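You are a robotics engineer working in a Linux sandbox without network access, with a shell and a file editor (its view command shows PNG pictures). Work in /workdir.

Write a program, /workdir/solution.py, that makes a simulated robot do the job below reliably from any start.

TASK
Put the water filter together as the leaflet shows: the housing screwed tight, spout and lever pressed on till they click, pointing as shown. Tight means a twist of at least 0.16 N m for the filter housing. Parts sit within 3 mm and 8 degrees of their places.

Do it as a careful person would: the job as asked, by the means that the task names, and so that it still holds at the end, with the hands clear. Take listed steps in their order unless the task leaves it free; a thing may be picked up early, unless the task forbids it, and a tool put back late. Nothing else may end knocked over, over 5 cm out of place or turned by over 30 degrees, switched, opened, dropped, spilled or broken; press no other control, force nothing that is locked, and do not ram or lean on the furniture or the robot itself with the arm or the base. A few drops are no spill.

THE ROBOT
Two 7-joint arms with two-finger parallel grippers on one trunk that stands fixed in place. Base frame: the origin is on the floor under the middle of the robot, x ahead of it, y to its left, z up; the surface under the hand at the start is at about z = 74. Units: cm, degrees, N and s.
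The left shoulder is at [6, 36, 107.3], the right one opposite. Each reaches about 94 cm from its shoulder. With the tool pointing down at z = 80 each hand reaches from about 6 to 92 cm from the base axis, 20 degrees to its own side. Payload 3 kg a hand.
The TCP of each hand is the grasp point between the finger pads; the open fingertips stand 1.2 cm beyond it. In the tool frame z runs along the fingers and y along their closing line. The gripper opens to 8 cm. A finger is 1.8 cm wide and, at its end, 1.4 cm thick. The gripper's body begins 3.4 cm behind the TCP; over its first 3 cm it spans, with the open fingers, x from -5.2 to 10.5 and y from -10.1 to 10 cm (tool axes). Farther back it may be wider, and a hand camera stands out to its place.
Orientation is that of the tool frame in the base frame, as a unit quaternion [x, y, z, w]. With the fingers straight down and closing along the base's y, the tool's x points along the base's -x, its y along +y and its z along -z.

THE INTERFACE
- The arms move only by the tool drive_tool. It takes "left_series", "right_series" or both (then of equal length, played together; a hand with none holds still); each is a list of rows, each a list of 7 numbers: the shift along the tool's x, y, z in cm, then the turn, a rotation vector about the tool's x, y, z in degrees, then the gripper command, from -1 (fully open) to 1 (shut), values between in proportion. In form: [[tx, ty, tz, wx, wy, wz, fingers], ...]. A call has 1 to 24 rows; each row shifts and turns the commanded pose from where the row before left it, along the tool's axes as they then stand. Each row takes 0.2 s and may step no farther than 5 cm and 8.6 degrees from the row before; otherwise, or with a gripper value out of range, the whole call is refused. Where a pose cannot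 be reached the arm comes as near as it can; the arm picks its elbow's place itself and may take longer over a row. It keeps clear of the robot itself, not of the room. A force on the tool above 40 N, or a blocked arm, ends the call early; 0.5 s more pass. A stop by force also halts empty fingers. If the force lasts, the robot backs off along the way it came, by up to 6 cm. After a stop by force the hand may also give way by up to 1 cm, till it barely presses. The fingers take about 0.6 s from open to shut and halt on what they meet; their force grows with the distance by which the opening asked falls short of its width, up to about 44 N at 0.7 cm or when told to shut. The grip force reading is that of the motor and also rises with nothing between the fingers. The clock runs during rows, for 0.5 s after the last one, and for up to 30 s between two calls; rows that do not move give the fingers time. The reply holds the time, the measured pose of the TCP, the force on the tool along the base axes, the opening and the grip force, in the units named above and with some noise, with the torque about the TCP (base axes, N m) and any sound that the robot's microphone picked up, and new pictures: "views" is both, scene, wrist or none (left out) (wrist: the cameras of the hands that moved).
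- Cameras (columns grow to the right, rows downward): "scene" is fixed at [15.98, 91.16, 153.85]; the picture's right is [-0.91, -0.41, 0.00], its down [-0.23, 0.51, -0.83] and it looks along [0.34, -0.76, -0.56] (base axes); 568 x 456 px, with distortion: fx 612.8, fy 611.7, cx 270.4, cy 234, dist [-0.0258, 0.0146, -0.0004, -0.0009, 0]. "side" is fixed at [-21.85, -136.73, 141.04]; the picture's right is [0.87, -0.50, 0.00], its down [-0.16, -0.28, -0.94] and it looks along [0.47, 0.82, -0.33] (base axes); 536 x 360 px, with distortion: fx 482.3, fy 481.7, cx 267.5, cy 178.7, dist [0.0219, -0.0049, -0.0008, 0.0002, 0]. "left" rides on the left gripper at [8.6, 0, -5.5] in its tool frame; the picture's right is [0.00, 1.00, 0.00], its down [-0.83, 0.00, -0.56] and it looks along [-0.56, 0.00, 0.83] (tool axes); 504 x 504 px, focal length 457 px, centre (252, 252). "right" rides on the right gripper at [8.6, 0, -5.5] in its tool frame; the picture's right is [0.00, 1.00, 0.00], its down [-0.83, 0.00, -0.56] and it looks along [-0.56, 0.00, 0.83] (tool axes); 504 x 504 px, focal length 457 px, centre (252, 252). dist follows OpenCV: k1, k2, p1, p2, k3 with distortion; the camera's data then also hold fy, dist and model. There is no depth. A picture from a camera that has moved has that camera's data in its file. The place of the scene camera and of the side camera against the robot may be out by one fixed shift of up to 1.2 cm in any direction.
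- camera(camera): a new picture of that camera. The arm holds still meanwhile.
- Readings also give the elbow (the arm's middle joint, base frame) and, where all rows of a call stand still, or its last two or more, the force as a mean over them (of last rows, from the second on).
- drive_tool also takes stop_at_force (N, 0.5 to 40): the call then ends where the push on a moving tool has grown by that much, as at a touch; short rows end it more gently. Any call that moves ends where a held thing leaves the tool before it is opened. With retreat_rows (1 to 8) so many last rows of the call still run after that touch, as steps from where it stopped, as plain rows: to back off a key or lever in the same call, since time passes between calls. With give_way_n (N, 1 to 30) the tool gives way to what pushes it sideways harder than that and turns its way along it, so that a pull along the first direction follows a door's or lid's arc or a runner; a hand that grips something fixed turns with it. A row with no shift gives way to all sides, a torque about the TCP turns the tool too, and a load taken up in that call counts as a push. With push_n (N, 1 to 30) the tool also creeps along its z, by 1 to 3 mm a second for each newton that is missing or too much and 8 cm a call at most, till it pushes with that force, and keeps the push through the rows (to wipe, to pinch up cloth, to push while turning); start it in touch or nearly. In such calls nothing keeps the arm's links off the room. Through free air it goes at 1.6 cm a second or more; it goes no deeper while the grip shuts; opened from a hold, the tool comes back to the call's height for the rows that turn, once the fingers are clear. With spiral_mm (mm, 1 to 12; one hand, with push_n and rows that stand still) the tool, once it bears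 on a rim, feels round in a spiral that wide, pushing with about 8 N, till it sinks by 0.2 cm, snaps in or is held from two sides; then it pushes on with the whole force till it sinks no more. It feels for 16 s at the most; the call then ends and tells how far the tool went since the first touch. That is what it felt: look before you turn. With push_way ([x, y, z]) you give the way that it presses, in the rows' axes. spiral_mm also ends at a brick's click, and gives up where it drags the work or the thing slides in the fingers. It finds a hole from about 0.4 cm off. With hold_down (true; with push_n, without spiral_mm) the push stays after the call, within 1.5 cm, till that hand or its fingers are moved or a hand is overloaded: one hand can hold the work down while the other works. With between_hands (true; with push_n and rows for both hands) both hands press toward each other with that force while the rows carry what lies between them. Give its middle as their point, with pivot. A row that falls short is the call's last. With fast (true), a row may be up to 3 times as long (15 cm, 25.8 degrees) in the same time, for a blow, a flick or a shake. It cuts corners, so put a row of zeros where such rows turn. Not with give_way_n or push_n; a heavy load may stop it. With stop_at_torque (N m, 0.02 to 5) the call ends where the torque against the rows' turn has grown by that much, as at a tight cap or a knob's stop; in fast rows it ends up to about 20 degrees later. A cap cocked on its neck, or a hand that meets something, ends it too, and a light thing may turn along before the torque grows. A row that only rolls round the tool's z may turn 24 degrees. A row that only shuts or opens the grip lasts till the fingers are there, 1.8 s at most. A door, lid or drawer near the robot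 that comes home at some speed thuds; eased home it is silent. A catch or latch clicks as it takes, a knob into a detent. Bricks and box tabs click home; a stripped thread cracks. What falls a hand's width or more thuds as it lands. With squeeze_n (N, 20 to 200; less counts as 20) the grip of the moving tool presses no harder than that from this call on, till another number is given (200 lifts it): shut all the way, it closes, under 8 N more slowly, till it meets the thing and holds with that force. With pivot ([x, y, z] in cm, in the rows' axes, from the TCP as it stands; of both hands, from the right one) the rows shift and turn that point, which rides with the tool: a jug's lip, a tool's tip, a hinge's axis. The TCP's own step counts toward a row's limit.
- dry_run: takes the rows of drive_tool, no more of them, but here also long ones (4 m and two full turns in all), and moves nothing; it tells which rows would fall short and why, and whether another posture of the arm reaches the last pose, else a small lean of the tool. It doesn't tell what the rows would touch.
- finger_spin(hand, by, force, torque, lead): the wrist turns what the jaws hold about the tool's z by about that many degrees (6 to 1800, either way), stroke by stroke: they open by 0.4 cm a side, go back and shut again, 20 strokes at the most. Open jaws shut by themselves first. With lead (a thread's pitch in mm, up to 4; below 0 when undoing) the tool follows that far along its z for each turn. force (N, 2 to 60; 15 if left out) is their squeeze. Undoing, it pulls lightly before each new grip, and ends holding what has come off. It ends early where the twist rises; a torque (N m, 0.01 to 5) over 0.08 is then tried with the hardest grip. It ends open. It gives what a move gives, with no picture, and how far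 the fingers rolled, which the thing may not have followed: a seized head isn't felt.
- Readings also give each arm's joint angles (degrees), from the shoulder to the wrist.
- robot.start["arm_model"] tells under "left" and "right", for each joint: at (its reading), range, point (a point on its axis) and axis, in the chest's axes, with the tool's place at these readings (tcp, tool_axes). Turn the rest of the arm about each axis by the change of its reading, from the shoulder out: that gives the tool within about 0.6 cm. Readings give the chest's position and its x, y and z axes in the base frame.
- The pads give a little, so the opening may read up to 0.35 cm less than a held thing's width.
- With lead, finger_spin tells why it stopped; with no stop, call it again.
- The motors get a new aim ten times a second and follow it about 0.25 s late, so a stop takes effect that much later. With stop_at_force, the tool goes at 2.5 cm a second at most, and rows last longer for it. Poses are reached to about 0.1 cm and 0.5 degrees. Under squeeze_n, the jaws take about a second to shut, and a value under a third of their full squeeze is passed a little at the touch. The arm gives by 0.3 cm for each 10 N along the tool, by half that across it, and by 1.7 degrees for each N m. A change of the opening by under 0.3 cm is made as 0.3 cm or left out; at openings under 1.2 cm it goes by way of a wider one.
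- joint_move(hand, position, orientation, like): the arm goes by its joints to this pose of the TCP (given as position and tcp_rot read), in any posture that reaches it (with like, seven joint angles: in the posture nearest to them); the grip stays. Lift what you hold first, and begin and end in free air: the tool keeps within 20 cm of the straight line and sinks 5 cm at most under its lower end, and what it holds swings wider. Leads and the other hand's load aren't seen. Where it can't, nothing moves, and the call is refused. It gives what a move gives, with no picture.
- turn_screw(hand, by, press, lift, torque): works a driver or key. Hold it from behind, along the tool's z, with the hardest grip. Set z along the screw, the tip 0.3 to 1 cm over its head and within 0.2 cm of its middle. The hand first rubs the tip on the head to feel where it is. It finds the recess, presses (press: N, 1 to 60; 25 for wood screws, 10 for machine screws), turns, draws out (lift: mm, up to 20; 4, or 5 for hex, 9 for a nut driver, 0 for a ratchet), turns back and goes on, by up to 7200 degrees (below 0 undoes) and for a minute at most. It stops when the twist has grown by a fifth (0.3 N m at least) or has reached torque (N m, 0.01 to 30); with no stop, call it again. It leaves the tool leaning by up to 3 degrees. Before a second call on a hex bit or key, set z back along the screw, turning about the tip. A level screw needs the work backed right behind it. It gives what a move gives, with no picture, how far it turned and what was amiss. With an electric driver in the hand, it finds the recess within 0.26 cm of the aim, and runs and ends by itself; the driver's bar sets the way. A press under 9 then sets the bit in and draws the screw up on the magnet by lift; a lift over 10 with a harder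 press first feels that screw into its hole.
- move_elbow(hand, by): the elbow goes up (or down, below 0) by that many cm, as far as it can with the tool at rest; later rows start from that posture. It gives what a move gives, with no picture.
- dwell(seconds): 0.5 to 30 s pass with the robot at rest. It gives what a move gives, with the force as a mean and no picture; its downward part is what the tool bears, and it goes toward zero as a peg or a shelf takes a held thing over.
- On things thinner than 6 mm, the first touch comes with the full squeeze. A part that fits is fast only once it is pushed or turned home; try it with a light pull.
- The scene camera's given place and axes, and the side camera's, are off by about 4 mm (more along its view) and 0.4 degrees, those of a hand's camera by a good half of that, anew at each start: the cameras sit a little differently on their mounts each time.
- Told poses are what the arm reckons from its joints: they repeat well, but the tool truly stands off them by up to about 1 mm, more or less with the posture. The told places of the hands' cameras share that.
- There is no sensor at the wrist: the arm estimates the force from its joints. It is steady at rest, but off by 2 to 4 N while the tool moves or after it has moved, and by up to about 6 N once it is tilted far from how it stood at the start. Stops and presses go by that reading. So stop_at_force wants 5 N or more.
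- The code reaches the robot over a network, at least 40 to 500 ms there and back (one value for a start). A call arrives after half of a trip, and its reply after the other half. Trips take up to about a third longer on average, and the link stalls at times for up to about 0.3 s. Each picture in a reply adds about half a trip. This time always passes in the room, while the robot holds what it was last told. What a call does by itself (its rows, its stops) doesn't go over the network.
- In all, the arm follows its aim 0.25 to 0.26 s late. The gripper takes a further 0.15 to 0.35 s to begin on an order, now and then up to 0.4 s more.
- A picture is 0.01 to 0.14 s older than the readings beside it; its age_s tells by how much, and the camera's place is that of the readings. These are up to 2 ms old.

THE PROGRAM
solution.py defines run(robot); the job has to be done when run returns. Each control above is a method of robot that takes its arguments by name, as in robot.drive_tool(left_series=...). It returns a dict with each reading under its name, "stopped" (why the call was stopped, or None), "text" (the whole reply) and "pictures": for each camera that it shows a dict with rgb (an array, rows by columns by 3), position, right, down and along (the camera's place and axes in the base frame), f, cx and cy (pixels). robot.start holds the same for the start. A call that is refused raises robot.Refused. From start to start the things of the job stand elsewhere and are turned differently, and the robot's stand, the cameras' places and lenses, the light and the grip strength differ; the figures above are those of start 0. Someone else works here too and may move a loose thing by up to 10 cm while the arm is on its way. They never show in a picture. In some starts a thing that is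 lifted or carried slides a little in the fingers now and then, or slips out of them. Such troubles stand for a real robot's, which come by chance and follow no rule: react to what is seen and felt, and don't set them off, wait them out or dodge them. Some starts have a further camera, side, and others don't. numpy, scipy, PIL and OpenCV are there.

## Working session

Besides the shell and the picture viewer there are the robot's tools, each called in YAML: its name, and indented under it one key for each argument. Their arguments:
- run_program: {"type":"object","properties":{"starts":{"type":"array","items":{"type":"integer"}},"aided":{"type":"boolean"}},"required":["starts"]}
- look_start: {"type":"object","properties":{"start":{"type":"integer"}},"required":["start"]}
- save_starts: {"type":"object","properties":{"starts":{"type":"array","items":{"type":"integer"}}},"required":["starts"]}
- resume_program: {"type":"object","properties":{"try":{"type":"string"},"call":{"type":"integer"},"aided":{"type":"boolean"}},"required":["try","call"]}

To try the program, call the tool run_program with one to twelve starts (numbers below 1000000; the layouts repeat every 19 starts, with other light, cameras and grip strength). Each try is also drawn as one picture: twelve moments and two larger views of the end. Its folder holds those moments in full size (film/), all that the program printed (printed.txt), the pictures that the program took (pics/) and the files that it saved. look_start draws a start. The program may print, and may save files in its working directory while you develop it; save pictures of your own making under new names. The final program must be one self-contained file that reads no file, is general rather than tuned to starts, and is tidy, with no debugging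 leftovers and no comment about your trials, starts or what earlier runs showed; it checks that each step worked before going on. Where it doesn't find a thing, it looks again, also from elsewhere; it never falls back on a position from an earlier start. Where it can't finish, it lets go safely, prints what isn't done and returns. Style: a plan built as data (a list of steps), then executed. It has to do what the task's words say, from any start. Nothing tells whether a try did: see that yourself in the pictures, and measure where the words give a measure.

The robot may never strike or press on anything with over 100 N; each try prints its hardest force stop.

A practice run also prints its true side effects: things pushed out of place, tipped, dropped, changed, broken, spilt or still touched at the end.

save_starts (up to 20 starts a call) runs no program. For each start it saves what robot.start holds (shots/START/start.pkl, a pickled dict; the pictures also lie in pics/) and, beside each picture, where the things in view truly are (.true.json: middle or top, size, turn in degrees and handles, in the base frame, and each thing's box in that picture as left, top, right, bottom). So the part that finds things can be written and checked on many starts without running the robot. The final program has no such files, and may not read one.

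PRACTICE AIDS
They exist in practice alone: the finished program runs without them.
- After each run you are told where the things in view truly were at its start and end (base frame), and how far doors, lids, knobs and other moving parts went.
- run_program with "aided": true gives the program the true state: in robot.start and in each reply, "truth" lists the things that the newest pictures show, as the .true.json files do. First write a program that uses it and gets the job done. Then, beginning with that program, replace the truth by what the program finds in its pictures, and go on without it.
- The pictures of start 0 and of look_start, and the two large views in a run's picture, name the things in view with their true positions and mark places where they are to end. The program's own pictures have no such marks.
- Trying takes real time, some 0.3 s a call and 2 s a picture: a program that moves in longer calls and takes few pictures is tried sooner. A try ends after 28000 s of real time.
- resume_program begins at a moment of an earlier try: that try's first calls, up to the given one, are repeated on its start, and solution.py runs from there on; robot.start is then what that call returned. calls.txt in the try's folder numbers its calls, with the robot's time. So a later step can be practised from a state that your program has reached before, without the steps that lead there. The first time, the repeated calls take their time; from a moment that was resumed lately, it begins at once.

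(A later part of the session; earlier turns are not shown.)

```bash
cd /workdir/dev && cat src/d_*.py src/g_*.py src/h_*.py
```

```text
# ---------------------------------------------------------------- the parts, each standing as it does in the filter

TABLE = 74.0
POST, SOCKET, STEM = shift(-3.3, 0), shift(5.2, 1.8), shift(4.5, -2.6)
ARCH = [(2.7 - 2.7 * np.cos(a), 0, 8.6 + 2.7 * np.sin(a)) for a in np.radians(np.arange(0, 181, 15))] + [(5.4, 0, 7.3)]


def rubber_seal(width):
    """The seal, squeezed to a width along its y."""
    return Shape([Solid(1.3, 0, 1.2, "red", bore=0.63, lead_in=0.11, bevel=(0.11, 0.11),
                        at=np.diag([1, width / 2.6, 1, 1]))])


BASE = Shape([
    box((-8.4, -5.3, 0), (8.4, 5.3, 2.6), "pale", corner=4.9, bevel=(0.2, 0.4)),
    Solid(3.1, 2.6, 3.8, "pale", bore=2.75, bevel=(0, 0.13), at=POST),
    Solid(0.6, 2.6, 5.8, "pale", bevel=(0, 0.14), at=POST),
    Solid(1.11, 2.6, 4.6, "pale", bore=0.52, lead_in=0.1, bevel=(0, 0.1), at=SOCKET),
    Solid(0.8, 2.6, 3.1, "pale", bevel=(0, 0.06), at=STEM),
    Solid(0.3, 3.1, 3.97, "pale", bevel=(0, 0.05), at=STEM),
    rod((-3.3, 5.3, 1.2), (-3.3, 7.1, 1.2), 0.3, "pale")])
SEAL = rubber_seal(2.6)
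CARTRIDGE = Shape([Solid(1.7, 0, 7.3, "dark", bore=0.64, lead_in=0.13, bevel=(0.13, 0.13))])
SLEEVE = Shape([Solid(2.51, 0, 8.4, "pale", bore=1.75, lead_in=0.08, bevel=(0.09, 0.09))])
STOPPER = Shape([Solid(0.55, 0, 1.0, "blue"), Solid(2.4, 1.0, 1.35, "blue"),
                 Solid(0.9, 1.35, 2.6, "blue", bevel=(0, 0.1))])
HOUSING = Shape([Solid(3.6, 0, 1.4, "blue", bore=3.19, bevel=(0.08, 0.08)), Solid(3.51, 1.4, 10.6, "glass", bore=3.2),
                 Solid(3.28, 10.6, 11.1, "glass"), Solid(1.92, 11.1, 12.93, "blue")])
SPOUT = Shape([Solid(0.5, 0, 1.6, "chrome"), Solid(0.95, 1.6, 3.1, "chrome"), rod((0, 0, 3.1), ARCH[0], 0.45, "chrome")]
              + [rod(a, b, 0.45, "chrome") for a, b in zip(ARCH, ARCH[1:])])
LEVER = Shape([Solid(1.25, 0, 1.8, "blue", bevel=(0.07, 0.08)),
               box((-0.3, 0.7, 1.0), (0.3, 1.7, 3.35), "blue", corner=0.13, at=turn(X, 90), rims=False)])
STAND = Shape([box((-7, -3, 0), (7, 3, 1.1), "wood")]
              + [Solid(1.3, 1.1, 2.7, "wood", bore=0.6, at=shift(x)) for x in (2.0, -4.3)])
LEAFLET = Shape([box((0, -22, 0), (10, 22, 30.5), "pale", at=turn(Y, 30))], spacing=1.5)

IN_STAND = shift(2.0, 0, 1.37) @ turn(Y, 3)
IN_SOCKET = SOCKET @ shift(z=3.1)


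def resting(shape, *turns):
    """The poses in which a shape lies on the table after each of the turns, its middle over the origin."""
    return [shift(*-carry(pose, shape.middle)[:2], -carry(pose, shape.hull)[:, 2].min()) @ pose for pose in turns]


class Kind(NamedTuple):
    """What a thing looks like and how it can lie. Round things are the same after any turn about their z."""
    name: str
    shape: Shape
    paint: str
    tips: list
    round: bool = False
    thin: bool = False


UPRIGHT, LYING, UPSIDE_DOWN = np.eye(4), turn(Y, 90), turn(Y, 180)
DROOP = 17.0
KINDS = {kind.name: kind for kind in [
    Kind("base", BASE, "pale", [UPRIGHT]),
    Kind("housing", HOUSING, "glass", [LYING, UPRIGHT], True),
    Kind("stand", STAND, "wood", [UPRIGHT]),
    Kind("sleeve", SLEEVE, "pale", [UPRIGHT, LYING], True),
    Kind("cartridge", CARTRIDGE, "dark", [UPRIGHT, LYING], True),
    Kind("stopper", STOPPER, "blue", [UPRIGHT, turn(Y, 27), UPSIDE_DOWN, turn(Y, 141)], True),
    Kind("lever", LEVER, "blue", [UPRIGHT, UPSIDE_DOWN] + [turn(X, DROOP) @ turn(Y, side) for side in (90, -90)]),
    Kind("seal", SEAL, "red", [UPRIGHT, LYING], True),
    Kind("spout", SPOUT, "pale", [turn(X, 93.4), turn(X, -93.4)], thin=True),
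]}


# ---------------------------------------------------------------- one arm


class Trouble(Exception):
    """Something did not go as it should. The step may be tried again."""


class Blocked(Trouble):
    """An arm did not get where it should."""


class Dropped(Trouble):
    """What the hand held has left it."""


class Arm:
    """One arm with its gripper and camera.

    `aim` is where the tool is taken to be, `load` what it holds (in the tool frame) and `grip` how it took that.
    """

    def __init__(self, robot, side):
        start = robot.start
        chest = frame(start["chest position"], np.array(start["chest axes"]).T)
        self.robot, self.side, self.chain = robot, side, Chain(start["arm_model"][side], chest)
        self.park = shift(38, 52 if side == "left" else -52, TABLE + 34) @ DOWN
        self.mount, self.mount_support = CAMERA, 0.7
        self.opening, self.load, self.grip, self.clicked = 8.0, None, None, False
        self.read(start)
        self.aim = self.pose

    def read(self, reply):
        def reading(name):
            return np.array(reply[f"{self.side}_{name}"], float)

        self.pose = frame(reading("position"), Rotation.from_quat(reading("tcp_rot")).as_matrix())
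        self.joints, self.width = reading("joint angles"), float(reading("width"))
        self.clicked |= any(sound in str(reply.get("heard")) for sound in ("snap", "click"))
        stopped = reply.get("stopped")
        if self.load and (self.width < self.opening + 0.05 or "left the tool" in str(stopped)):
            self.aim = self.pose
            raise Dropped(f"a part slipped out of the {self.side} hand")
        return stopped

    def order(self, control, **arguments):
        """Make a call that moves the arm. Gives the reason if it was refused or stopped early."""
        try:
            return self.read(control(**arguments))
        except self.robot.Refused as refusal:
            return str(refusal)

    @property
    def held(self):
        return self.load.moved(self.aim)

    @property
    def bodies(self):
        return hand(self.width) + [self.load] * bool(self.load)

    def play(self, path, **options):
        """Go through the poses. Gives the reason if the robot stopped early."""
        for begin in range(0, len(path), 24):
            rows = []
            for pose in path[begin:begin + 24]:
                step = (inverse(self.aim) @ pose)[:3, 3]
                rows.append(np.r_[step, rotation_between(self.aim, pose), 1 - self.opening / 4].tolist())
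                self.aim = pose
            stopped = self.order(self.robot.drive_tool, **{f"{self.side}_series": rows}, **options)
            if stopped or "push_n" in options:
                self.aim = self.pose
            if stopped:
                return stopped
        return None

    def follow(self, path):
        """Go through the poses in free air."""
        stopped = self.play(path)
        if stopped or distance(self.pose, self.aim) > 1.5 or angle(self.pose, self.aim) > 4:
            self.aim = self.pose
            raise Blocked(f"the {self.side} arm fell short: {stopped or 'out of reach'}")

    def line(self, goal, stride=4.0):
        self.follow(between(self.aim, goal, stride=stride))

    def feel_to(self, goal, force, last_stride=0.2):
        """Go straight to the goal, slowly at the end, and stop at a touch. Gives the centimetres still to go."""
        path = between(self.aim, goal, stride=last_stride, swing=2.0)
        quick = max(len(path) - int(1.2 / last_stride), 0)
        self.play(path[:quick][::-2][::-1] + path[quick:], stop_at_force=force)
        if distance(self.aim, self.pose) > 0.25:
            self.ease_off()
        return distance(self.pose, goal)

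    def feel_for_hole(self):
        """From a touch on a rim, circle with a light push downward till the load sinks in."""
        self.play([self.aim] * 3, push_n=8, spiral_mm=3, push_way=(-self.aim[2, :3]).tolist())

    def roll(self, degrees, stride, wait=0, **options):
        """Turn about the tool's z, after some rows at rest."""
        turns = [self.aim @ turn(Z, part) for part in spread(0, degrees, stride)[1:]]
        return self.play([self.aim] * wait + turns, **options)

    def roll_room(self, way):
        """Degrees that the wrist can still roll about the tool's z, forward (1) or back (-1)."""
        rising = way * self.chain.axes[6] @ self.chain.tool[:3, 2] > 0
        return self.chain.high[6] - self.joints[6] if rising else self.joints[6] - self.chain.low[6]

    def ease_off(self):
        """Take back the part of a push that is still bent into the arm."""
        self.play([at_level(self.aim, max(self.aim[2, 3], self.pose[2, 3]))])

    def jaws(self, opening):
        self.opening = float(np.clip(opening, 0, 8))
        self.play([self.aim])

    def close_on(self, name, squeeze=9.0):
        """Shut the jaws by `squeeze` beyond the width of the grip, and check that they meet the part."""
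        self.jaws(self.grip.width - squeeze)
        if not max(self.grip.width - 0.45, self.opening + 0.06) < self.width < self.grip.width + 0.25:
            raise Trouble(f"the fingers closed to {self.width:.1f} cm, not on the {name}")

    def let_go(self):
        self.load = None
        self.jaws(self.grip.opening)

    def reaches(self, goal):
        return self.chain.postures([goal])[1][0] > 4

    def jump(self, goal, joints):
        """Go by the joints, into the given posture."""
        stopped = self.order(self.robot.joint_move, hand=self.side, position=goal[:3, 3].tolist(), like=joints.tolist(),
                             orientation=Rotation.from_matrix(goal[:3, :3]).as_quat().tolist())
        self.aim = self.pose
        if stopped:
            raise Blocked(f"the {self.side} arm fell short: {stopped}")

    def look(self):
        """Take a picture. The finger pads in it tell how the camera really sits on its mount."""
        picture = self.robot.camera(camera=self.side)["pictures"][self.side]
        axes = Rotation.from_matrix(np.array([picture[name] for name in ("right", "down", "along")]).T)
        self.aim = frame(picture["position"], axes.as_matrix()) @ inverse(CAMERA)
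        fingers = Thing(Fingers(self.width), np.eye(4))
        if not self.load and self.mount_support < 0.86:
            doubt = np.array([0.17, 0.17, 0.3, 0.03, 0.03, 0.15])
            seen, support = fit(fingers, [View(picture, CAMERA, [])], [], doubt, CAMERA, solid=False)
            if support > self.mount_support:
                self.mount, self.mount_support = inverse(seen.pose) @ CAMERA, support
        return View(picture, self.aim @ self.mount, [fingers.moved(self.aim)])


# ---------------------------------------------------------------- choosing grips and ways

LOOK_FROM = 7.0
CRUISE = TABLE + 23.0


class Room:
    """What stands on the table: known things, and clutter of which only the rough bulk is known.

    The things count as smaller by `leeway`. `shunned` lists arms with tool poses at which something went wrong.
    """

    def __init__(self, things, clutter, shunned, leeway):
        self.things, self.clutter, self.shunned, self.leeway = things, clutter, shunned, leeway
        self.points = np.vstack([np.zeros((0, 3))] + [thing.skin for thing in things])

    @staticmethod
    def least_gaps(points, poses, bodies):
        gaps = np.full(len(poses), 3.0)
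        for body in bodies:
            low, high = body.shape.hull.min(0) - 3, body.shape.hull.max(0) + 3
            for k, pose in enumerate(poses):
                local = carry(inverse(pose @ body.pose), points)
                local = local[((local > low) & (local < high)).all(1)]
                if len(local):
                    gaps[k] = min(gaps[k], body.shape.gap(local).min())
        return gaps

    def clearance(self, poses, bodies):
        """How near the bodies, which ride with the tool, come to a known thing at each pose; 3 cm at the most."""
        places = np.reshape(poses, (-1, 4, 4))[:, :3, 3]
        low, high = places.min(0, initial=999) - 32, places.max(0, initial=-999) + 32
        near = ((self.points > low) & (self.points < high)).all(1)
        return self.least_gaps(self.points[near], poses, bodies) + self.leeway

    def mishaps(self, arm, tools):
        """How often something went wrong for the arm near each of the tool poses. Other turns count less."""
        return sum((np.linalg.norm(tools[:, :3, 3] - pose[:3, 3], axis=1) < 3)
                   * np.where(np.einsum("kij,ij->k", tools[:, :3, :3], pose[:3, :3]) > 2.6, 1.0, 0.3)
                   for other, pose in self.shunned if other is arm)

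    def arm_clearance(self, chain, joints):
        balls = chain.balls(joints)
        gaps = [thing.gap(balls) for thing in self.things if thing.shape is LEAFLET] + [balls[..., 2] - TABLE - 6]
        return np.min(gaps, axis=(0, 2)) - 6.0


def lowest(poses, bodies):
    """The height of the lowest point of the bodies at each pose."""
    poses = np.reshape(poses, (-1, 4, 4))
    return (poses[:, 2, :3] @ np.vstack([body.hull for body in bodies]).T).min(1) + poses[:, 2, 3]


def way_across(chain, start, end, joints):
    """Poses and postures that lead from start to end within the joints' ranges, by the shorter turn if it can be."""
    short = spin_between(start, end)
    for spin in (short, short - 360 * np.sign(short)):
        path = between(start, end, spin, stride=1.5, swing=3.75)
        postures, spare = chain.follow(path, joints)
        if spare[2:].min(initial=9) > 2:
            return path, postures
    return None, None


def is_clear(poses, bodies, room, margin):
    """At which of the poses the bodies keep the margin from the table and the things on it."""
    return ((lowest(poses, bodies) > TABLE + 1.5 * margin) & (room.clearance(poses, bodies) > margin)
            & (room.least_gaps(room.clutter, poses, bodies) > margin - 1))


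def sagging(path, ends, bodies, room):
    """The level path, let down with gentle slopes wherever there is room under it, at its ends to the heights given."""
    path, sag = np.array(path), np.zeros(len(path))
    for depth in range(1, 25):
        deeper = sag == depth - 1
        if deeper.any():
            sag[deeper] += is_clear(shift(z=-depth) @ path[deeper], bodies, room, 2.1)
    sag[[0, -1]] = np.minimum(sag[[0, -1]], path[0, 2, 3] - np.array(ends))
    apart = np.abs(np.subtract.outer(range(len(path)), range(len(path))))
    sag = (sag + 1.5 * np.maximum(apart - 1, 0)).min(1)
    return [raised(pose, -depth) for pose, depth in zip(path, sag)]


def way_by_rows(arm, goal, room):
    """Poses that lead to the goal low over the table, rising only where the things on the way require it."""
    ends = arm.aim[2, 3], goal[2, 3]
    for height in range(0, 22, 2):
        start, end = [at_level(pose, max(ends) + height) for pose in (arm.aim, goal)]
        across, postures = way_across(arm.chain, start, end, arm.joints)
        if across is None or not is_clear([start] * (height > 0) + across[:-1], arm.bodies, room, 1.0).all():
            continue
        low = sagging([start] + across, ends, arm.bodies, room)
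        for path in (low, [start] + across):
            postures, spare = arm.chain.follow(path, arm.joints)
            if spare[3:].min(initial=9) > 2 and room.arm_clearance(arm.chain, postures).min() > 1:
                return between(arm.aim, path[0], stride=3) + path[:0:-2][::-1] + between(path[-1], goal, stride=3)
    return None


def way_up(chain, pose, joints, bodies, level, straighten):
    """Poses that lift the bodies to a level and turn the tool toward pointing down, as far as the arm can do so.

    Gives them with the last posture.
    """
    top = raised(pose, max(level - lowest(pose, bodies)[0], 0))
    axis = np.cross(top[:3, 2], -Z)
    turned = frame(top[:3, 3], (turn(unit(axis), straighten * (180 - lean(top))) @ top)[:3, :3])
    path = [pose] + between(pose, top) * (distance(pose, top) > 0.5) + between(top, turned) * (angle(top, turned) > 5)
    postures, spare = chain.follow(path, joints)
    count = 1 + np.cumprod(spare[1:] > 0).sum()
    return path[:count], postures[count - 1]


def way_by_joints(arm, goal, room):
    """Poses that lead up from the tool and down to the goal, and the posture to swing into between them."""
    bodies, posture, ways = arm.bodies, arm.chain.postures([goal])[0][0], []
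    for level, straighten in itertools.product(CRUISE + np.arange(0, 21, 4), (0.0, 0.6)):
        up, start = way_up(arm.chain, arm.aim, arm.joints, bodies, level, straighten)
        down, end = way_up(arm.chain, goal, posture, bodies, level, straighten)
        sweep = np.linspace(start, end, 24)
        tools = arm.chain.forward(sweep)[0]
        margin = min(room.clearance(tools[1:-1], bodies).min() - 2.5, room.arm_clearance(arm.chain, sweep).min() - 1,
                     lowest(tools, bodies).min() - TABLE - 12)
        ways.append((margin, (up[1:], down[::-1], end)))
        if margin > 0:
            break
    return max(ways, key=first)[1]


class Grip(NamedTuple):
    """A way to hold a part: the tool's pose in the part's frame, and the part's width between the pads."""
    tool: np.ndarray
    width: float
    for_seating: bool
    cost: float
    slack: float = 1.8
    back_out: float = 0.0

    @property
    def opening(self):
        return min(self.width + self.slack, 8.0)


def grips(shape, height, width, spins=(0,), tilts=(0,), for_seating=True, cost=0.0, depth=PAD_MIDDLE, axis=UPRIGHT):
    """The grips at a height on the z of the frame `axis`, `depth` beyond the TCP, that leave the part room."""
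    found = []
    for spin, tilt in itertools.product(spins, tilts):
        tool = axis @ shift(z=height) @ turn(Z, spin) @ DOWN @ turn(Y, tilt) @ shift(z=-depth)
        skin = carry(inverse(tool), shape.skin)
        if PALM.gap(skin).min() > 0.25 and Fingers(width + 0.3).gap(skin).min() > 0.04:
            found.append(Grip(tool, width, for_seating, cost + abs(tilt) / 60))
    return found


class Reach:
    """How well each arm can hold a part at a pose: by each grip, and in each of the part's equal positions."""

    def __init__(self, arms, pose, equals, grips, room):
        self.places = np.array([pose @ equal for equal in equals])
        tools = np.array([self.places @ grip.tool for grip in grips]).reshape(-1, 4, 4)
        openings = np.repeat([grip.opening for grip in grips], len(equals))
        gaps = np.minimum(lowest(tools, hand(8)[:1]) - TABLE - 0.3, 2.0)
        for opening in set(openings):
            gaps[(openings == opening) & (lowest(tools, hand(opening)[1:]) < TABLE - 0.2)] = -1
        postures = {arm: self.postures(arm.chain, tools, gaps > 0.3, room) for arm in arms}
        gaps[np.max([spare for _, spare in postures.values()], axis=0) < 5] = -1
        crowding = np.zeros(len(tools))
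        for opening, height in itertools.product(set(openings), (0, 3, 6)):
            some = (openings == opening) & (gaps > 0.3)
            gaps[some] = np.minimum(gaps[some], room.clearance(shift(z=height) @ tools[some], hand(opening)))
            if height == 0:
                crowding[some] = np.clip(1 - Room.least_gaps(room.clutter, tools[some], hand(opening)), 0, 2)
        self.worth, self.joints = {}, {}
        for arm, (joints, spare) in postures.items():
            worth = np.minimum(spare, 30) / 30 + np.sqrt(np.maximum(gaps, 0)) * 1.5 - crowding
            mishaps = room.mishaps(arm, tools)
            worth -= np.abs(joints[:, [2, 4]]).sum(1) / 200 + mishaps
            usable = (spare >= 5) & (gaps > 0.3) & (mishaps < 2)
            self.worth[arm] = np.where(usable, worth, -np.inf).reshape(len(grips), -1)
            self.joints[arm] = joints.reshape(len(grips), -1, 7)

    @staticmethod
    def postures(chain, tools, some, room):
        """The postures for some of the tool poses, and the degrees that they have to spare there and just above.

        Reaching far across, toward where the other arm is parked, counts as having little to spare.
        """
        joints, spare = np.zeros((len(tools), 7)), np.full(len(tools), -90.0)
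        if some.any():
            joints[some], there = chain.postures(tools[some])
            above = chain.solve(shift(z=LOOK_FROM) @ tools[some], joints[some], 4)[1]
            outward = np.sign(chain.shoulder[1]) * np.c_[tools[some, 1, 3], chain.balls(joints[some])[:, 0, 1]]
            across = 3 * (outward + (35, 27.5)).min(1)
            spare[some] = np.where(room.arm_clearance(chain, joints[some]) > 1, np.min([there, above, across], 0), -90)
        return joints, spare

    def by_grip(self):
        return np.max([worth.max(1) for worth in self.worth.values()], axis=0)


class Hold:
    """The reach of a part that an arm holds already."""

    def __init__(self, arm):
        self.places = np.array([arm.held.pose])
        self.worth, self.joints = {arm: np.zeros((1, 1))}, {arm: arm.joints[None, None]}


class Leg(NamedTuple):
    """One carry: the part's pose as it is taken and as it is put down, and whether that is on its seat."""
    worth: float
    arm: Arm
    grip: Grip
    start: np.ndarray
    end: np.ndarray
    to_seat: bool = False


def best_leg(start, end, grips):
    """The best carry between two reaches that needs no change of posture on the way, or None."""
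    legs = []
    likeness = np.einsum("sij,eij->se", start.places[:, :3, :3], end.places[:, :3, :3])
    turning = np.degrees(np.arccos(np.clip((likeness - 1) / 2, -1, 1)))
    for arm in start.worth:
        swing = np.abs(start.joints[arm][:, :, None] - end.joints[arm][:, None]).max(-1)
        worth = start.worth[arm][:, :, None] + end.worth[arm][:, None] - swing / 300 - turning / 250
        worth -= np.array([grip.cost for grip in grips])[:, None, None]
        ranked = np.argsort(-worth, axis=None)[:np.isfinite(worth).sum()]
        for rank in np.unique(np.geomspace(1, len(ranked), 12).astype(int)) if len(ranked) else []:
            g, s, e = np.unravel_index(ranked[rank - 1], worth.shape)
            legs.append((worth[g, s, e], arm, grips[g], start.places[s], end.places[e], start.joints[arm][g, s]))
    for *leg, joints in sorted(legs, key=first, reverse=True):
        leg = Leg(*leg)
        tools = [place @ leg.grip.tool for place in (leg.start, leg.end)]
        level = max(tool[2, 3] for tool in tools) + LOOK_FROM
        if way_across(leg.arm.chain, *[at_level(tool, level) for tool in tools], joints)[0]:
            return leg
    return None


def best_few(grips, worth, count=10):
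    order = np.argsort(-(worth - [grip.cost for grip in grips]))
    order = order[np.isfinite(worth[order])]
    return [grips[k] for k in order[::len(order) // count + 1]]


def plan_leg(arms, step, pose, seat, stops, room):
    """The next carry of a part: to its seat if one grip serves both ends, else to a stop for a new grip, else None.

    If the seat is more than one stop away, the stop is that which leaves the part most upright and open to most grips.
    """
    def reach(at, grips):
        return Reach(arms, at, step.equals, grips, room)

    seating = [grip for grip in step.grips if grip.for_seating]
    seating = [grip for grip, worth in zip(seating, reach(seat, seating).by_grip()) if np.isfinite(worth)]
    if not seating:
        return None
    at_seat = reach(seat, seating)
    holder = next((arm for arm in arms if arm.load), None)
    if holder:
        taking, at_start = [holder.grip._replace(tool=inverse(holder.load.pose))], Hold(holder)
        direct = holder.grip.for_seating and best_leg(at_start, reach(seat, taking), taking)
    else:
        direct = best_leg(reach(pose, seating), at_seat, seating)
    if direct:
        return direct._replace(to_seat=True)
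    if not holder:
        taking = best_few(step.grips, reach(pose, step.grips).by_grip())
        if not taking:
            return None
        at_start = reach(pose, taking)
    seating = best_few(seating, at_seat.by_grip())
    spares = [grip for grip in step.grips if not grip.for_seating]
    at_seat, routes, detours = reach(seat, seating), [], []
    for _, alike in itertools.groupby(stops, key=lambda stop: round(lean(stop))):
        for stop in alike:
            leg = best_leg(at_start, reach(stop, taking), taking)
            last = leg and best_leg(reach(stop, seating), at_seat, seating)
            if last:
                routes.append((leg.worth + last.worth - distance(pose, stop) / 40, leg))
            elif leg and distance(pose, stop) > 5:
                detours.append((np.isfinite(reach(stop, spares).by_grip()).sum() + leg.worth / 10, leg))
            if len(routes) == 6:
                break
        if routes or detours:
            return max(routes or detours, key=first)[1]
    return None
```

```bash
cd /workdir/dev && sed -n 1,370p src/i_job.py
```

```text
# ---------------------------------------------------------------- the plan

class Put(NamedTuple):
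    """Putting one part in its place."""
    part: str
    seat: np.ndarray        # the part's pose in the frame of the base
    grips: list
    equals: list            # turns after which the part is the same
    looks: tuple            # heights over the seat at which part and seat are compared; nothing touches above the last
    lower_to: float = 0.0   # height over the seat to which it is lowered
    short_by: float = 0.3   # how far above that it may come to a stop
    pushes: tuple = (6, 12)  # N with which it is lowered straight, before it feels round for the way in
    clicks: bool = False    # whether it is then pressed home, or let go
    centre_on: str = None   # a seated part whose top guides this one
    squeeze: float = 9.0    # how far the jaws are asked to shut beyond the part's width
    topples: tuple = ()     # turns in which a part that has fallen over is let go, to topple into a better pose

    @property
    def let_go_at(self):
        return 0.0 if self.clicks else self.lower_to

    def in_a_crowd(self):
        """The same step with the jaws opened less, and more turns of the hand to choose from."""
        yaws = (0, -5, 5) if KINDS[self.part].round else (0,)
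        return self._replace(grips=[grip._replace(slack=0.9) for grip in self.grips],
                             equals=[equal @ turn(Z, yaw) for equal in self.equals for yaw in yaws])

    def __str__(self):
        return f"press the {self.part} on till it clicks" if self.clicks else f"put the {self.part} on"


class Tighten(NamedTuple):
    """Screwing a part down by its knob, pressing on it so that the base does not turn along."""
    part: str
    seat: np.ndarray        # the part's pose in the frame of the base, before the first turn
    knob: Grip
    pitch: float            # cm a turn
    travel: float           # cm from where the thread takes to where the part bears
    push: float             # N
    twist: float            # N m

    @property
    def degrees(self):
        return 360 * self.travel / self.pitch

    def __str__(self):
        return f"screw the {self.part} tight"


SPINS = [turn(Z, spin) for spin in range(0, 360, 15)]


def either_way_up(height):
    return SPINS + [shift(z=height) @ UPSIDE_DOWN @ spin for spin in SPINS]


def spare_grips(shape, height, width, tilts, **more):
    """Grips for standing a part up or getting it out of a crowd."""
    return grips(shape, height, width, tilts=tilts, for_seating=False, **more)


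def across_spout(height, tilts, axis=UPRIGHT, cost=1.0):
    """Grips with the fingertips on the tube of a spout that lies on its side."""
    found = spare_grips(SPOUT, height, 0.9, tilts, spins=(90, 270), depth=0.85, cost=cost, axis=axis)
    return [grip._replace(back_out=2.5) for grip in found]


def along_lever(height, tilts, inward=0.0):
    """Grips from the tip of the lever's arm to the back of its hub, for turning it over."""
    return [grip for side in (1, -1)
            for grip in spare_grips(LEVER, height, 4.5, tilts, spins=(0, 180), depth=0.5, cost=1.0,
                                    axis=turn(Z, side * DROOP) @ shift(-side * inward, -1.0))]


def on_arch(bend):
    return shift(2.7, 0, 8.6) @ turn(Y, bend) @ shift(-2.7)


ASIDE = (-30, -15, 15, 30)
ON_THREAD = POST @ shift(z=3.4)

PLAN = [
    Put("seal", POST @ shift(z=2.6),
        grips(SEAL, 1.05, 2.6)
        + spare_grips(SEAL, 0.9, 2.6, (-47, 60, 90), depth=0.5)
        + spare_grips(SEAL, 1.2, 2.6, ASIDE),
        either_way_up(1.2), looks=(5.3, 3.7), lower_to=1.45, short_by=1.4, pushes=(6,), squeeze=0.35,
        topples=(turn(Y, 20),)),
    Put("cartridge", POST @ shift(z=3.8),
        grips(CARTRIDGE, 4.2, 3.4)
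        + spare_grips(CARTRIDGE, 5.9, 3.4, (-45, -50))
        + spare_grips(CARTRIDGE, 5.9, 3.4, (0, -70, -90) + ASIDE, cost=1.0),
        either_way_up(7.3), looks=(4.2, 2.5)),
    Put("sleeve", POST @ shift(z=2.6),
        grips(SLEEVE, 5.4, 5.0)
        + spare_grips(SLEEVE, 6.8, 5.0, (-45, -55))
        + spare_grips(SLEEVE, 7.2, 5.0, (0, -70, -90) + ASIDE, cost=1.0),
        either_way_up(8.4), looks=(10.8, 9.0), centre_on="cartridge"),
    Put("stopper", POST @ shift(z=10.1),
        grips(STOPPER, 2.4, 1.8)
        + spare_grips(STOPPER, 2.7, 1.8, ASIDE, cost=1.0)
        + spare_grips(STOPPER, 1.17, 4.8, (-95, 108, -140, 150), depth=0.5, cost=1.0),
        SPINS, looks=(3.6, 1.6), centre_on="cartridge", topples=(turn(Y, 62), turn(Y, 135))),
    Put("housing", ON_THREAD,
        grips(HOUSING, 12.2, 3.8)
        + spare_grips(HOUSING, 12.35, 3.8, (-45, -55, -65, -78, -90), depth=0.5)
        + spare_grips(HOUSING, 12.35, 3.8, (45, 55, 65), depth=0.5, cost=0.7)
        + spare_grips(HOUSING, 9.0, 7.0, (-55, -70), depth=0.8, cost=2.0)
        + spare_grips(HOUSING, 6.0, 7.0, (-90, 90), depth=0.8, cost=2.0),
        SPINS, looks=(11.2, 1.1)),
    Tighten("housing", ON_THREAD, first(grips(HOUSING, 12.4, 3.8)), pitch=0.3, travel=0.75, push=16, twist=0.3),
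    Put("spout", IN_SOCKET,
        grips(SPOUT, 8.4, 0.9, tilts=(0, -6, 6, -12, 12))
        + grips(SPOUT, 8.4, 0.9, spins=(-15, 15, 165, 195), tilts=(0, -12, 12), cost=2.0)
        + [grip for height in (4.3, 5.6, 7.0) for grip in across_spout(height, (-90, 62, 70, 78, 90))]
        + [grip for height in (4.3, 5.6) for grip in across_spout(height, (-55, -62), cost=2.5)]
        + [grip for bend in (0, 45, 90, 135, 180) for grip in across_spout(0, (-90, -70, 70, 90), on_arch(bend))],
        [UPRIGHT], looks=(4.0, 2.1), lower_to=0.25, clicks=True),
    Put("lever", STEM @ shift(z=3.15),
        grips(LEVER, 1.35, 2.5, spins=range(0, 360, 6), tilts=(-35, -30, -25, 0, 15, 20, 25, 30))
        + along_lever(1.25, (-47, 60))
        + along_lever(1.2, (-90, 90), inward=0.42)
        + along_lever(0.55, (-137, 150, 180), inward=0.35),
        [UPRIGHT], looks=(3.8, 1.6), lower_to=0.3, short_by=0.25, clicks=True,
        topples=tuple(turn(X, DROOP * (abs(tip) > 90)) @ turn(Y, tip) for tip in (20, -20, 106, -106))),
]

STATIONS = [[(34, 33, 20), (34, 6, 20), (52, 16, 14)],
            [(30, 18, 8), (44, 42, 10), (50, 4, 4), (54, 28, 8)]]
LIFT = 2.2
FOUND, STILL_THERE, SITS = 1.1, 0.85, 0.7
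MOST_ROUNDS, MOST_TROUBLES, MOST_STROKES = 30, 8, 30


def station(x, y, pitch, height=50.0):
    """The tool pose that holds the camera over a point of the table, pitched forward."""
    return shift(x, y, TABLE + height) @ turn(Y, -pitch) @ DOWN @ turn(Z, 90) @ inverse(CAMERA)


# ---------------------------------------------------------------- carrying it out

class Job:
    def __init__(self, robot):
        self.arms = {side: Arm(robot, side) for side in ("left", "right")}
        self.things, self.seated, self.unsure = {}, [], set(KINDS)
        self.top, self.leaflets, self.clutter = np.zeros(GROUND.shape[:2], bool), [], np.zeros((0, 3))
        self.sought, self.misses, self.shunned, self.turned, self.faults = set(), {}, [], 0.0, []

    # -- knowing where things are

    def others(self, *names):
        return [thing for name, thing in self.things.items() if name not in names]

    def room(self, *without, leeway=0.0):
        return Room(self.others(*without) + self.leaflets, self.clutter, self.shunned, leeway)

    def note(self, name, thing):
        """Record where a thing is. What is seated rides with the base."""
        if name == "base" and self.seated:
            motion = thing.pose @ inverse(self.things["base"].pose)
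            self.things.update({part: self.things[part].moved(motion) for part in self.seated})
        self.things[name] = thing
        self.unsure.discard(name)

    def note_miss(self, name):
        """Record that a thing did not show from close by. After two such looks the place is ruled out."""
        here = around(self.things[name].middle, 3)
        self.misses[name] = self.misses.get(name, 0) + here
        if self.misses[name][here].max(initial=0) >= 2:
            del self.things[name]

    def views_from(self, arm, poses):
        """Pictures from those of the tool poses that the arm can get to."""
        views = []
        for pose in filter(arm.reaches, poses):
            with contextlib.suppress(Blocked):
                self.swing(self.use(arm), pose)
                views.append(arm.look())
                views[-1].in_front += [arm.held] if arm.load else []
        return views

    def survey(self, places):
        """Look over the whole table with both hands."""
        views = [view for side, sign in (("left", 1), ("right", -1))
                 for view in self.views_from(self.arms[side], [station(x, sign * y, pitch) for x, y, pitch in places])]
        if not views:
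            raise Trouble("no hand gets over the table")
        search = Search(views, [])
        self.top |= search.table_top()
        self.leaflets = self.leaflets or search.leaflets(self.top)
        search.account_for(*self.leaflets)
        self.recognise(search, self.top)
        self.clutter = search.clutter(self.top)

    def recognise(self, search, area):
        """Check the things that the views should show, and search the area for those that are missing."""
        loose = [name for name in KINDS if name not in self.seated]
        for name in loose:
            thing = self.things.get(name)
            if thing is not None and any(view.shows(view.project(thing.hull)).mean() > 0.8 for view in search.views):
                score, seen = Search(search.views, self.others(name)).judge(thing)
                self.unsure.add(name)
                if score > FOUND:
                    self.note(name, seen)
        search.account_for(*self.others(*self.unsure))
        for name in [name for name in loose if name in self.unsure]:
            score, thing = 0.0, None
            if name == "spout" and "stand" not in self.unsure:
                in_stand = Thing(SPOUT, self.things["stand"].pose @ IN_STAND)
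                self.things.setdefault(name, in_stand)
                score, thing = search.judge(in_stand)
            if score < STILL_THERE:
                score, thing = search.find(KINDS[name], area & (self.misses.get(name, 0) < 2))
                if score < FOUND:
                    continue
            self.note(name, thing)
            search.account_for(thing)

    def look_near(self, name):
        """Look from above round the place where the thing was last."""
        x, y, _ = self.things[name].middle
        arm = self.arms["left" if y > 0 else "right"]
        views = self.views_from(arm, [station(np.clip(x - 14, 30, 54), y + side, 16, 44) for side in (-7, 7)])
        if views:
            self.recognise(Search(views, self.leaflets), self.top & around((x, y, TABLE), 25))

    def look_for(self, name):
        """Look where the thing was last, then over the whole table, then from other places."""
        self.sought.add(name)
        if name in self.things:
            self.look_near(name)
        for places in STATIONS:
            if name in self.unsure:
                self.survey(places)
        if name in self.unsure:
            self.misses.pop(name, None)
            raise Trouble(f"the {name} is not to be seen")

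    # -- getting about

    @property
    def holder(self):
        return next((arm for arm in self.arms.values() if arm.load), None)

    def use(self, arm):
        """Get the other arm out of this one's way."""
        for other in self.arms.values():
            if other is not arm and distance(other.aim, other.park) > 3:
                self.swing(other, other.park)
        return arm

    def swing(self, arm, goal):
        """Go to the goal by the joints, high above everything."""
        if not self.top.any() and arm.aim[2, 3] < CRUISE + 9:
            arm.line(at_level(arm.aim, CRUISE + 10))
        up, down, joints = way_by_joints(arm, goal, self.room())
        arm.follow(up)
        arm.jump(down[0], joints)
        arm.follow(down[1:])

    def carry_to(self, arm, place):
        """Bring what the arm holds to the place, low over the table if it can be."""
        goal = place @ inverse(arm.load.pose)
        path = way_by_rows(self.use(arm), goal, self.room())
        if path is None:
            self.swing(arm, goal)
        else:
            arm.follow(path)

    def stops(self, step, here):
        """Poses in which a part can be let go on its way: the most upright first, and of those the nearest."""
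        kind, leaning = KINDS[step.part], lean(here.pose)
        tips = [tip for tip in kind.tips if tip is UPRIGHT
                or (abs(lean(tip) - leaning) < 30 if kind.round else tip[2, :3] @ here.pose[2, :3] > 0.5)]
        tips = sorted(tips + [tip for tip in step.topples if lean(tip) < leaning - 20], key=lean)
        in_socket = range(-120, 141, 20) if step.part == "spout" else ()
        stops = [self.things["base"].pose @ IN_SOCKET @ turn(Z, yaw) for yaw in in_socket]
        inland = cv2.distanceTransform(self.top.astype(np.uint8), cv2.DIST_L2, 3) * CELL > 8
        spots = GROUND[::8, ::8][inland[::8, ::8]]
        spots = spots[np.argsort(np.linalg.norm(spots - here.middle, axis=1))]
        taken = np.vstack([self.room(step.part).points, self.clutter])[:, :2]
        free = np.array([np.linalg.norm(taken - spot[:2], axis=1).min() for spot in spots])
        for tip in tips:
            rest = resting(kind.shape, tip)[0]
            roomy = spots[free > np.abs(carry(rest, kind.shape.hull)[:, :2]).max() + 3.5]
            yaws = [0] if kind.round and tip is UPRIGHT else range(0, 360, 60)
            stops += [frame(spot) @ turn(Z, yaw) @ rest for spot in roomy[:48 // len(yaws)] for yaw in yaws]
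        return stops

    # -- taking a part

    def see_closely(self, name, view, pose):
        """The part in a close view, or None. One that had to be searched for may lie otherwise than it seemed."""
        kind, search, sought = KINDS[name], Search([view], self.others(name)), name in self.sought
        score, thing = search.judge(Thing(kind.shape, pose), np.array([0.3, 0.3, 0.02, 0.2, 0.2, 3.0]))
        if not kind.round:
            score, thing = search.judge_turn(thing)
        if sought:
            score, thing = max([(score, thing), search.find(kind, around(thing.middle, 4))], key=first)
        if score < STILL_THERE - 0.15 * sought:
            return None
        return right_way_up(thing, view) if sought and name == "lever" else thing

    def take(self, step, leg):
        """Go to the part and look at it from close by. If it lies as planned for, grip it and lift it a little."""
        arm, name, grip = self.use(leg.arm), step.part, leg.grip
        self.swing(arm, raised(leg.start @ grip.tool, LOOK_FROM))
        arm.grip = grip
        arm.let_go()
        thing = self.see_closely(name, arm.look(), leg.start)
        if thing is None:
            self.unsure.add(name)
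            self.note_miss(name)
            raise Trouble(f"the {name} is not where it was")
        thing = Thing(thing.shape, min(thing.pose @ step.equals, key=functools.partial(angle, leg.start)))
        self.note(name, thing)
        if angle(thing.pose, leg.start) > 15 or distance(thing.pose, leg.start) > 2:
            return
        self.unsure.add(name)
        tool = thing.pose @ grip.tool
        tool = raised(tool, max(TABLE + 0.12 - lowest(tool, hand(arm.width))[0], 0))
        arm.line(raised(tool, LOOK_FROM - 2.5))
        if arm.feel_to(tool, 8, 0.25) > (0.3 if grip.for_seating else 0.55):
            raise Trouble(f"the hand met something on its way to the {name}")
        arm.close_on(name, step.squeeze)
        self.unsure.remove(name)
        del self.things[name]
        load = Thing(rubber_seal(arm.width + 0.04) if name == "seal" else thing.shape, inverse(arm.aim) @ thing.pose)
        arm.load = load.moved(shift(y=-carry(load.pose, carry(grip.tool, PAD_MIDDLE * Z))[1]))
        if name == "spout" and lean(thing.pose) < 10:
            self.draw_out(step, arm)
        else:
            arm.line(raised(arm.aim, LIFT), stride=0.75)
            self.see_load(arm, arm.look())

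    def draw_out(self, step, arm):
        """Set the spout upright in its hole, so that it does not jam, and see that the stand stays behind."""
        peg = carry(arm.held.pose, 0.7 * Z)
        upright = frame(peg - 0.7 * Z) @ turn(Z, heading(arm.held.pose)) @ inverse(arm.load.pose)
        arm.follow(between(arm.aim, upright, swing=1.0) + between(upright, raised(upright, LIFT), stride=0.4))
        view = arm.look()
        self.see_load(arm, view)
        if "stand" not in self.unsure and distance(self.things["stand"].pose, upright) < 4:
            search = Search([view], self.others("stand") + [arm.held])
            stays, comes = [search.judge(self.things["stand"].moved(shift(z=z))) for z in (0, LIFT)]
            if comes[0] > stays[0]:
                arm.feel_to(upright, 6)
                self.release(step, arm, arm.held.pose)
                raise Trouble("the stand came up with the spout")
            self.note("stand", stays[1])

    def see_load(self, arm, view):
        """Find how the part sits in the fingers now: as before, or slid or swung in them."""
        hinge, search = arm.aim @ shift(z=PAD_MIDDLE), Search([view], self.others())
        score, kept = search.judge(arm.held, np.array([0.06, 0.02, 0.01, 0.5, 0.7, 1.5]), hinge)
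        loose = np.array([0.25, 0.03, 0.3, 0.6, 5.0, 2.0])
        guesses = [arm.held.moved(shift(z=-drop)) for drop in (0, 0.8, 1.6, 2.4)]
        better, slid = max([search.judge(guess, loose, hinge) for guess in guesses], key=first)
        pinched = Thing(Fingers(arm.width), arm.aim).gap(slid.skin).min() < 0.2
        if pinched and better > max(score + (0.08 if distance(slid.pose, kept.pose) > 0.25 else 0.18), STILL_THERE):
            score, kept = better, slid
        arm.load = kept.moved(inverse(arm.aim))
        return score

    # -- putting it down

    def seat_of(self, step):
        seat = self.things["base"].pose @ step.seat
```

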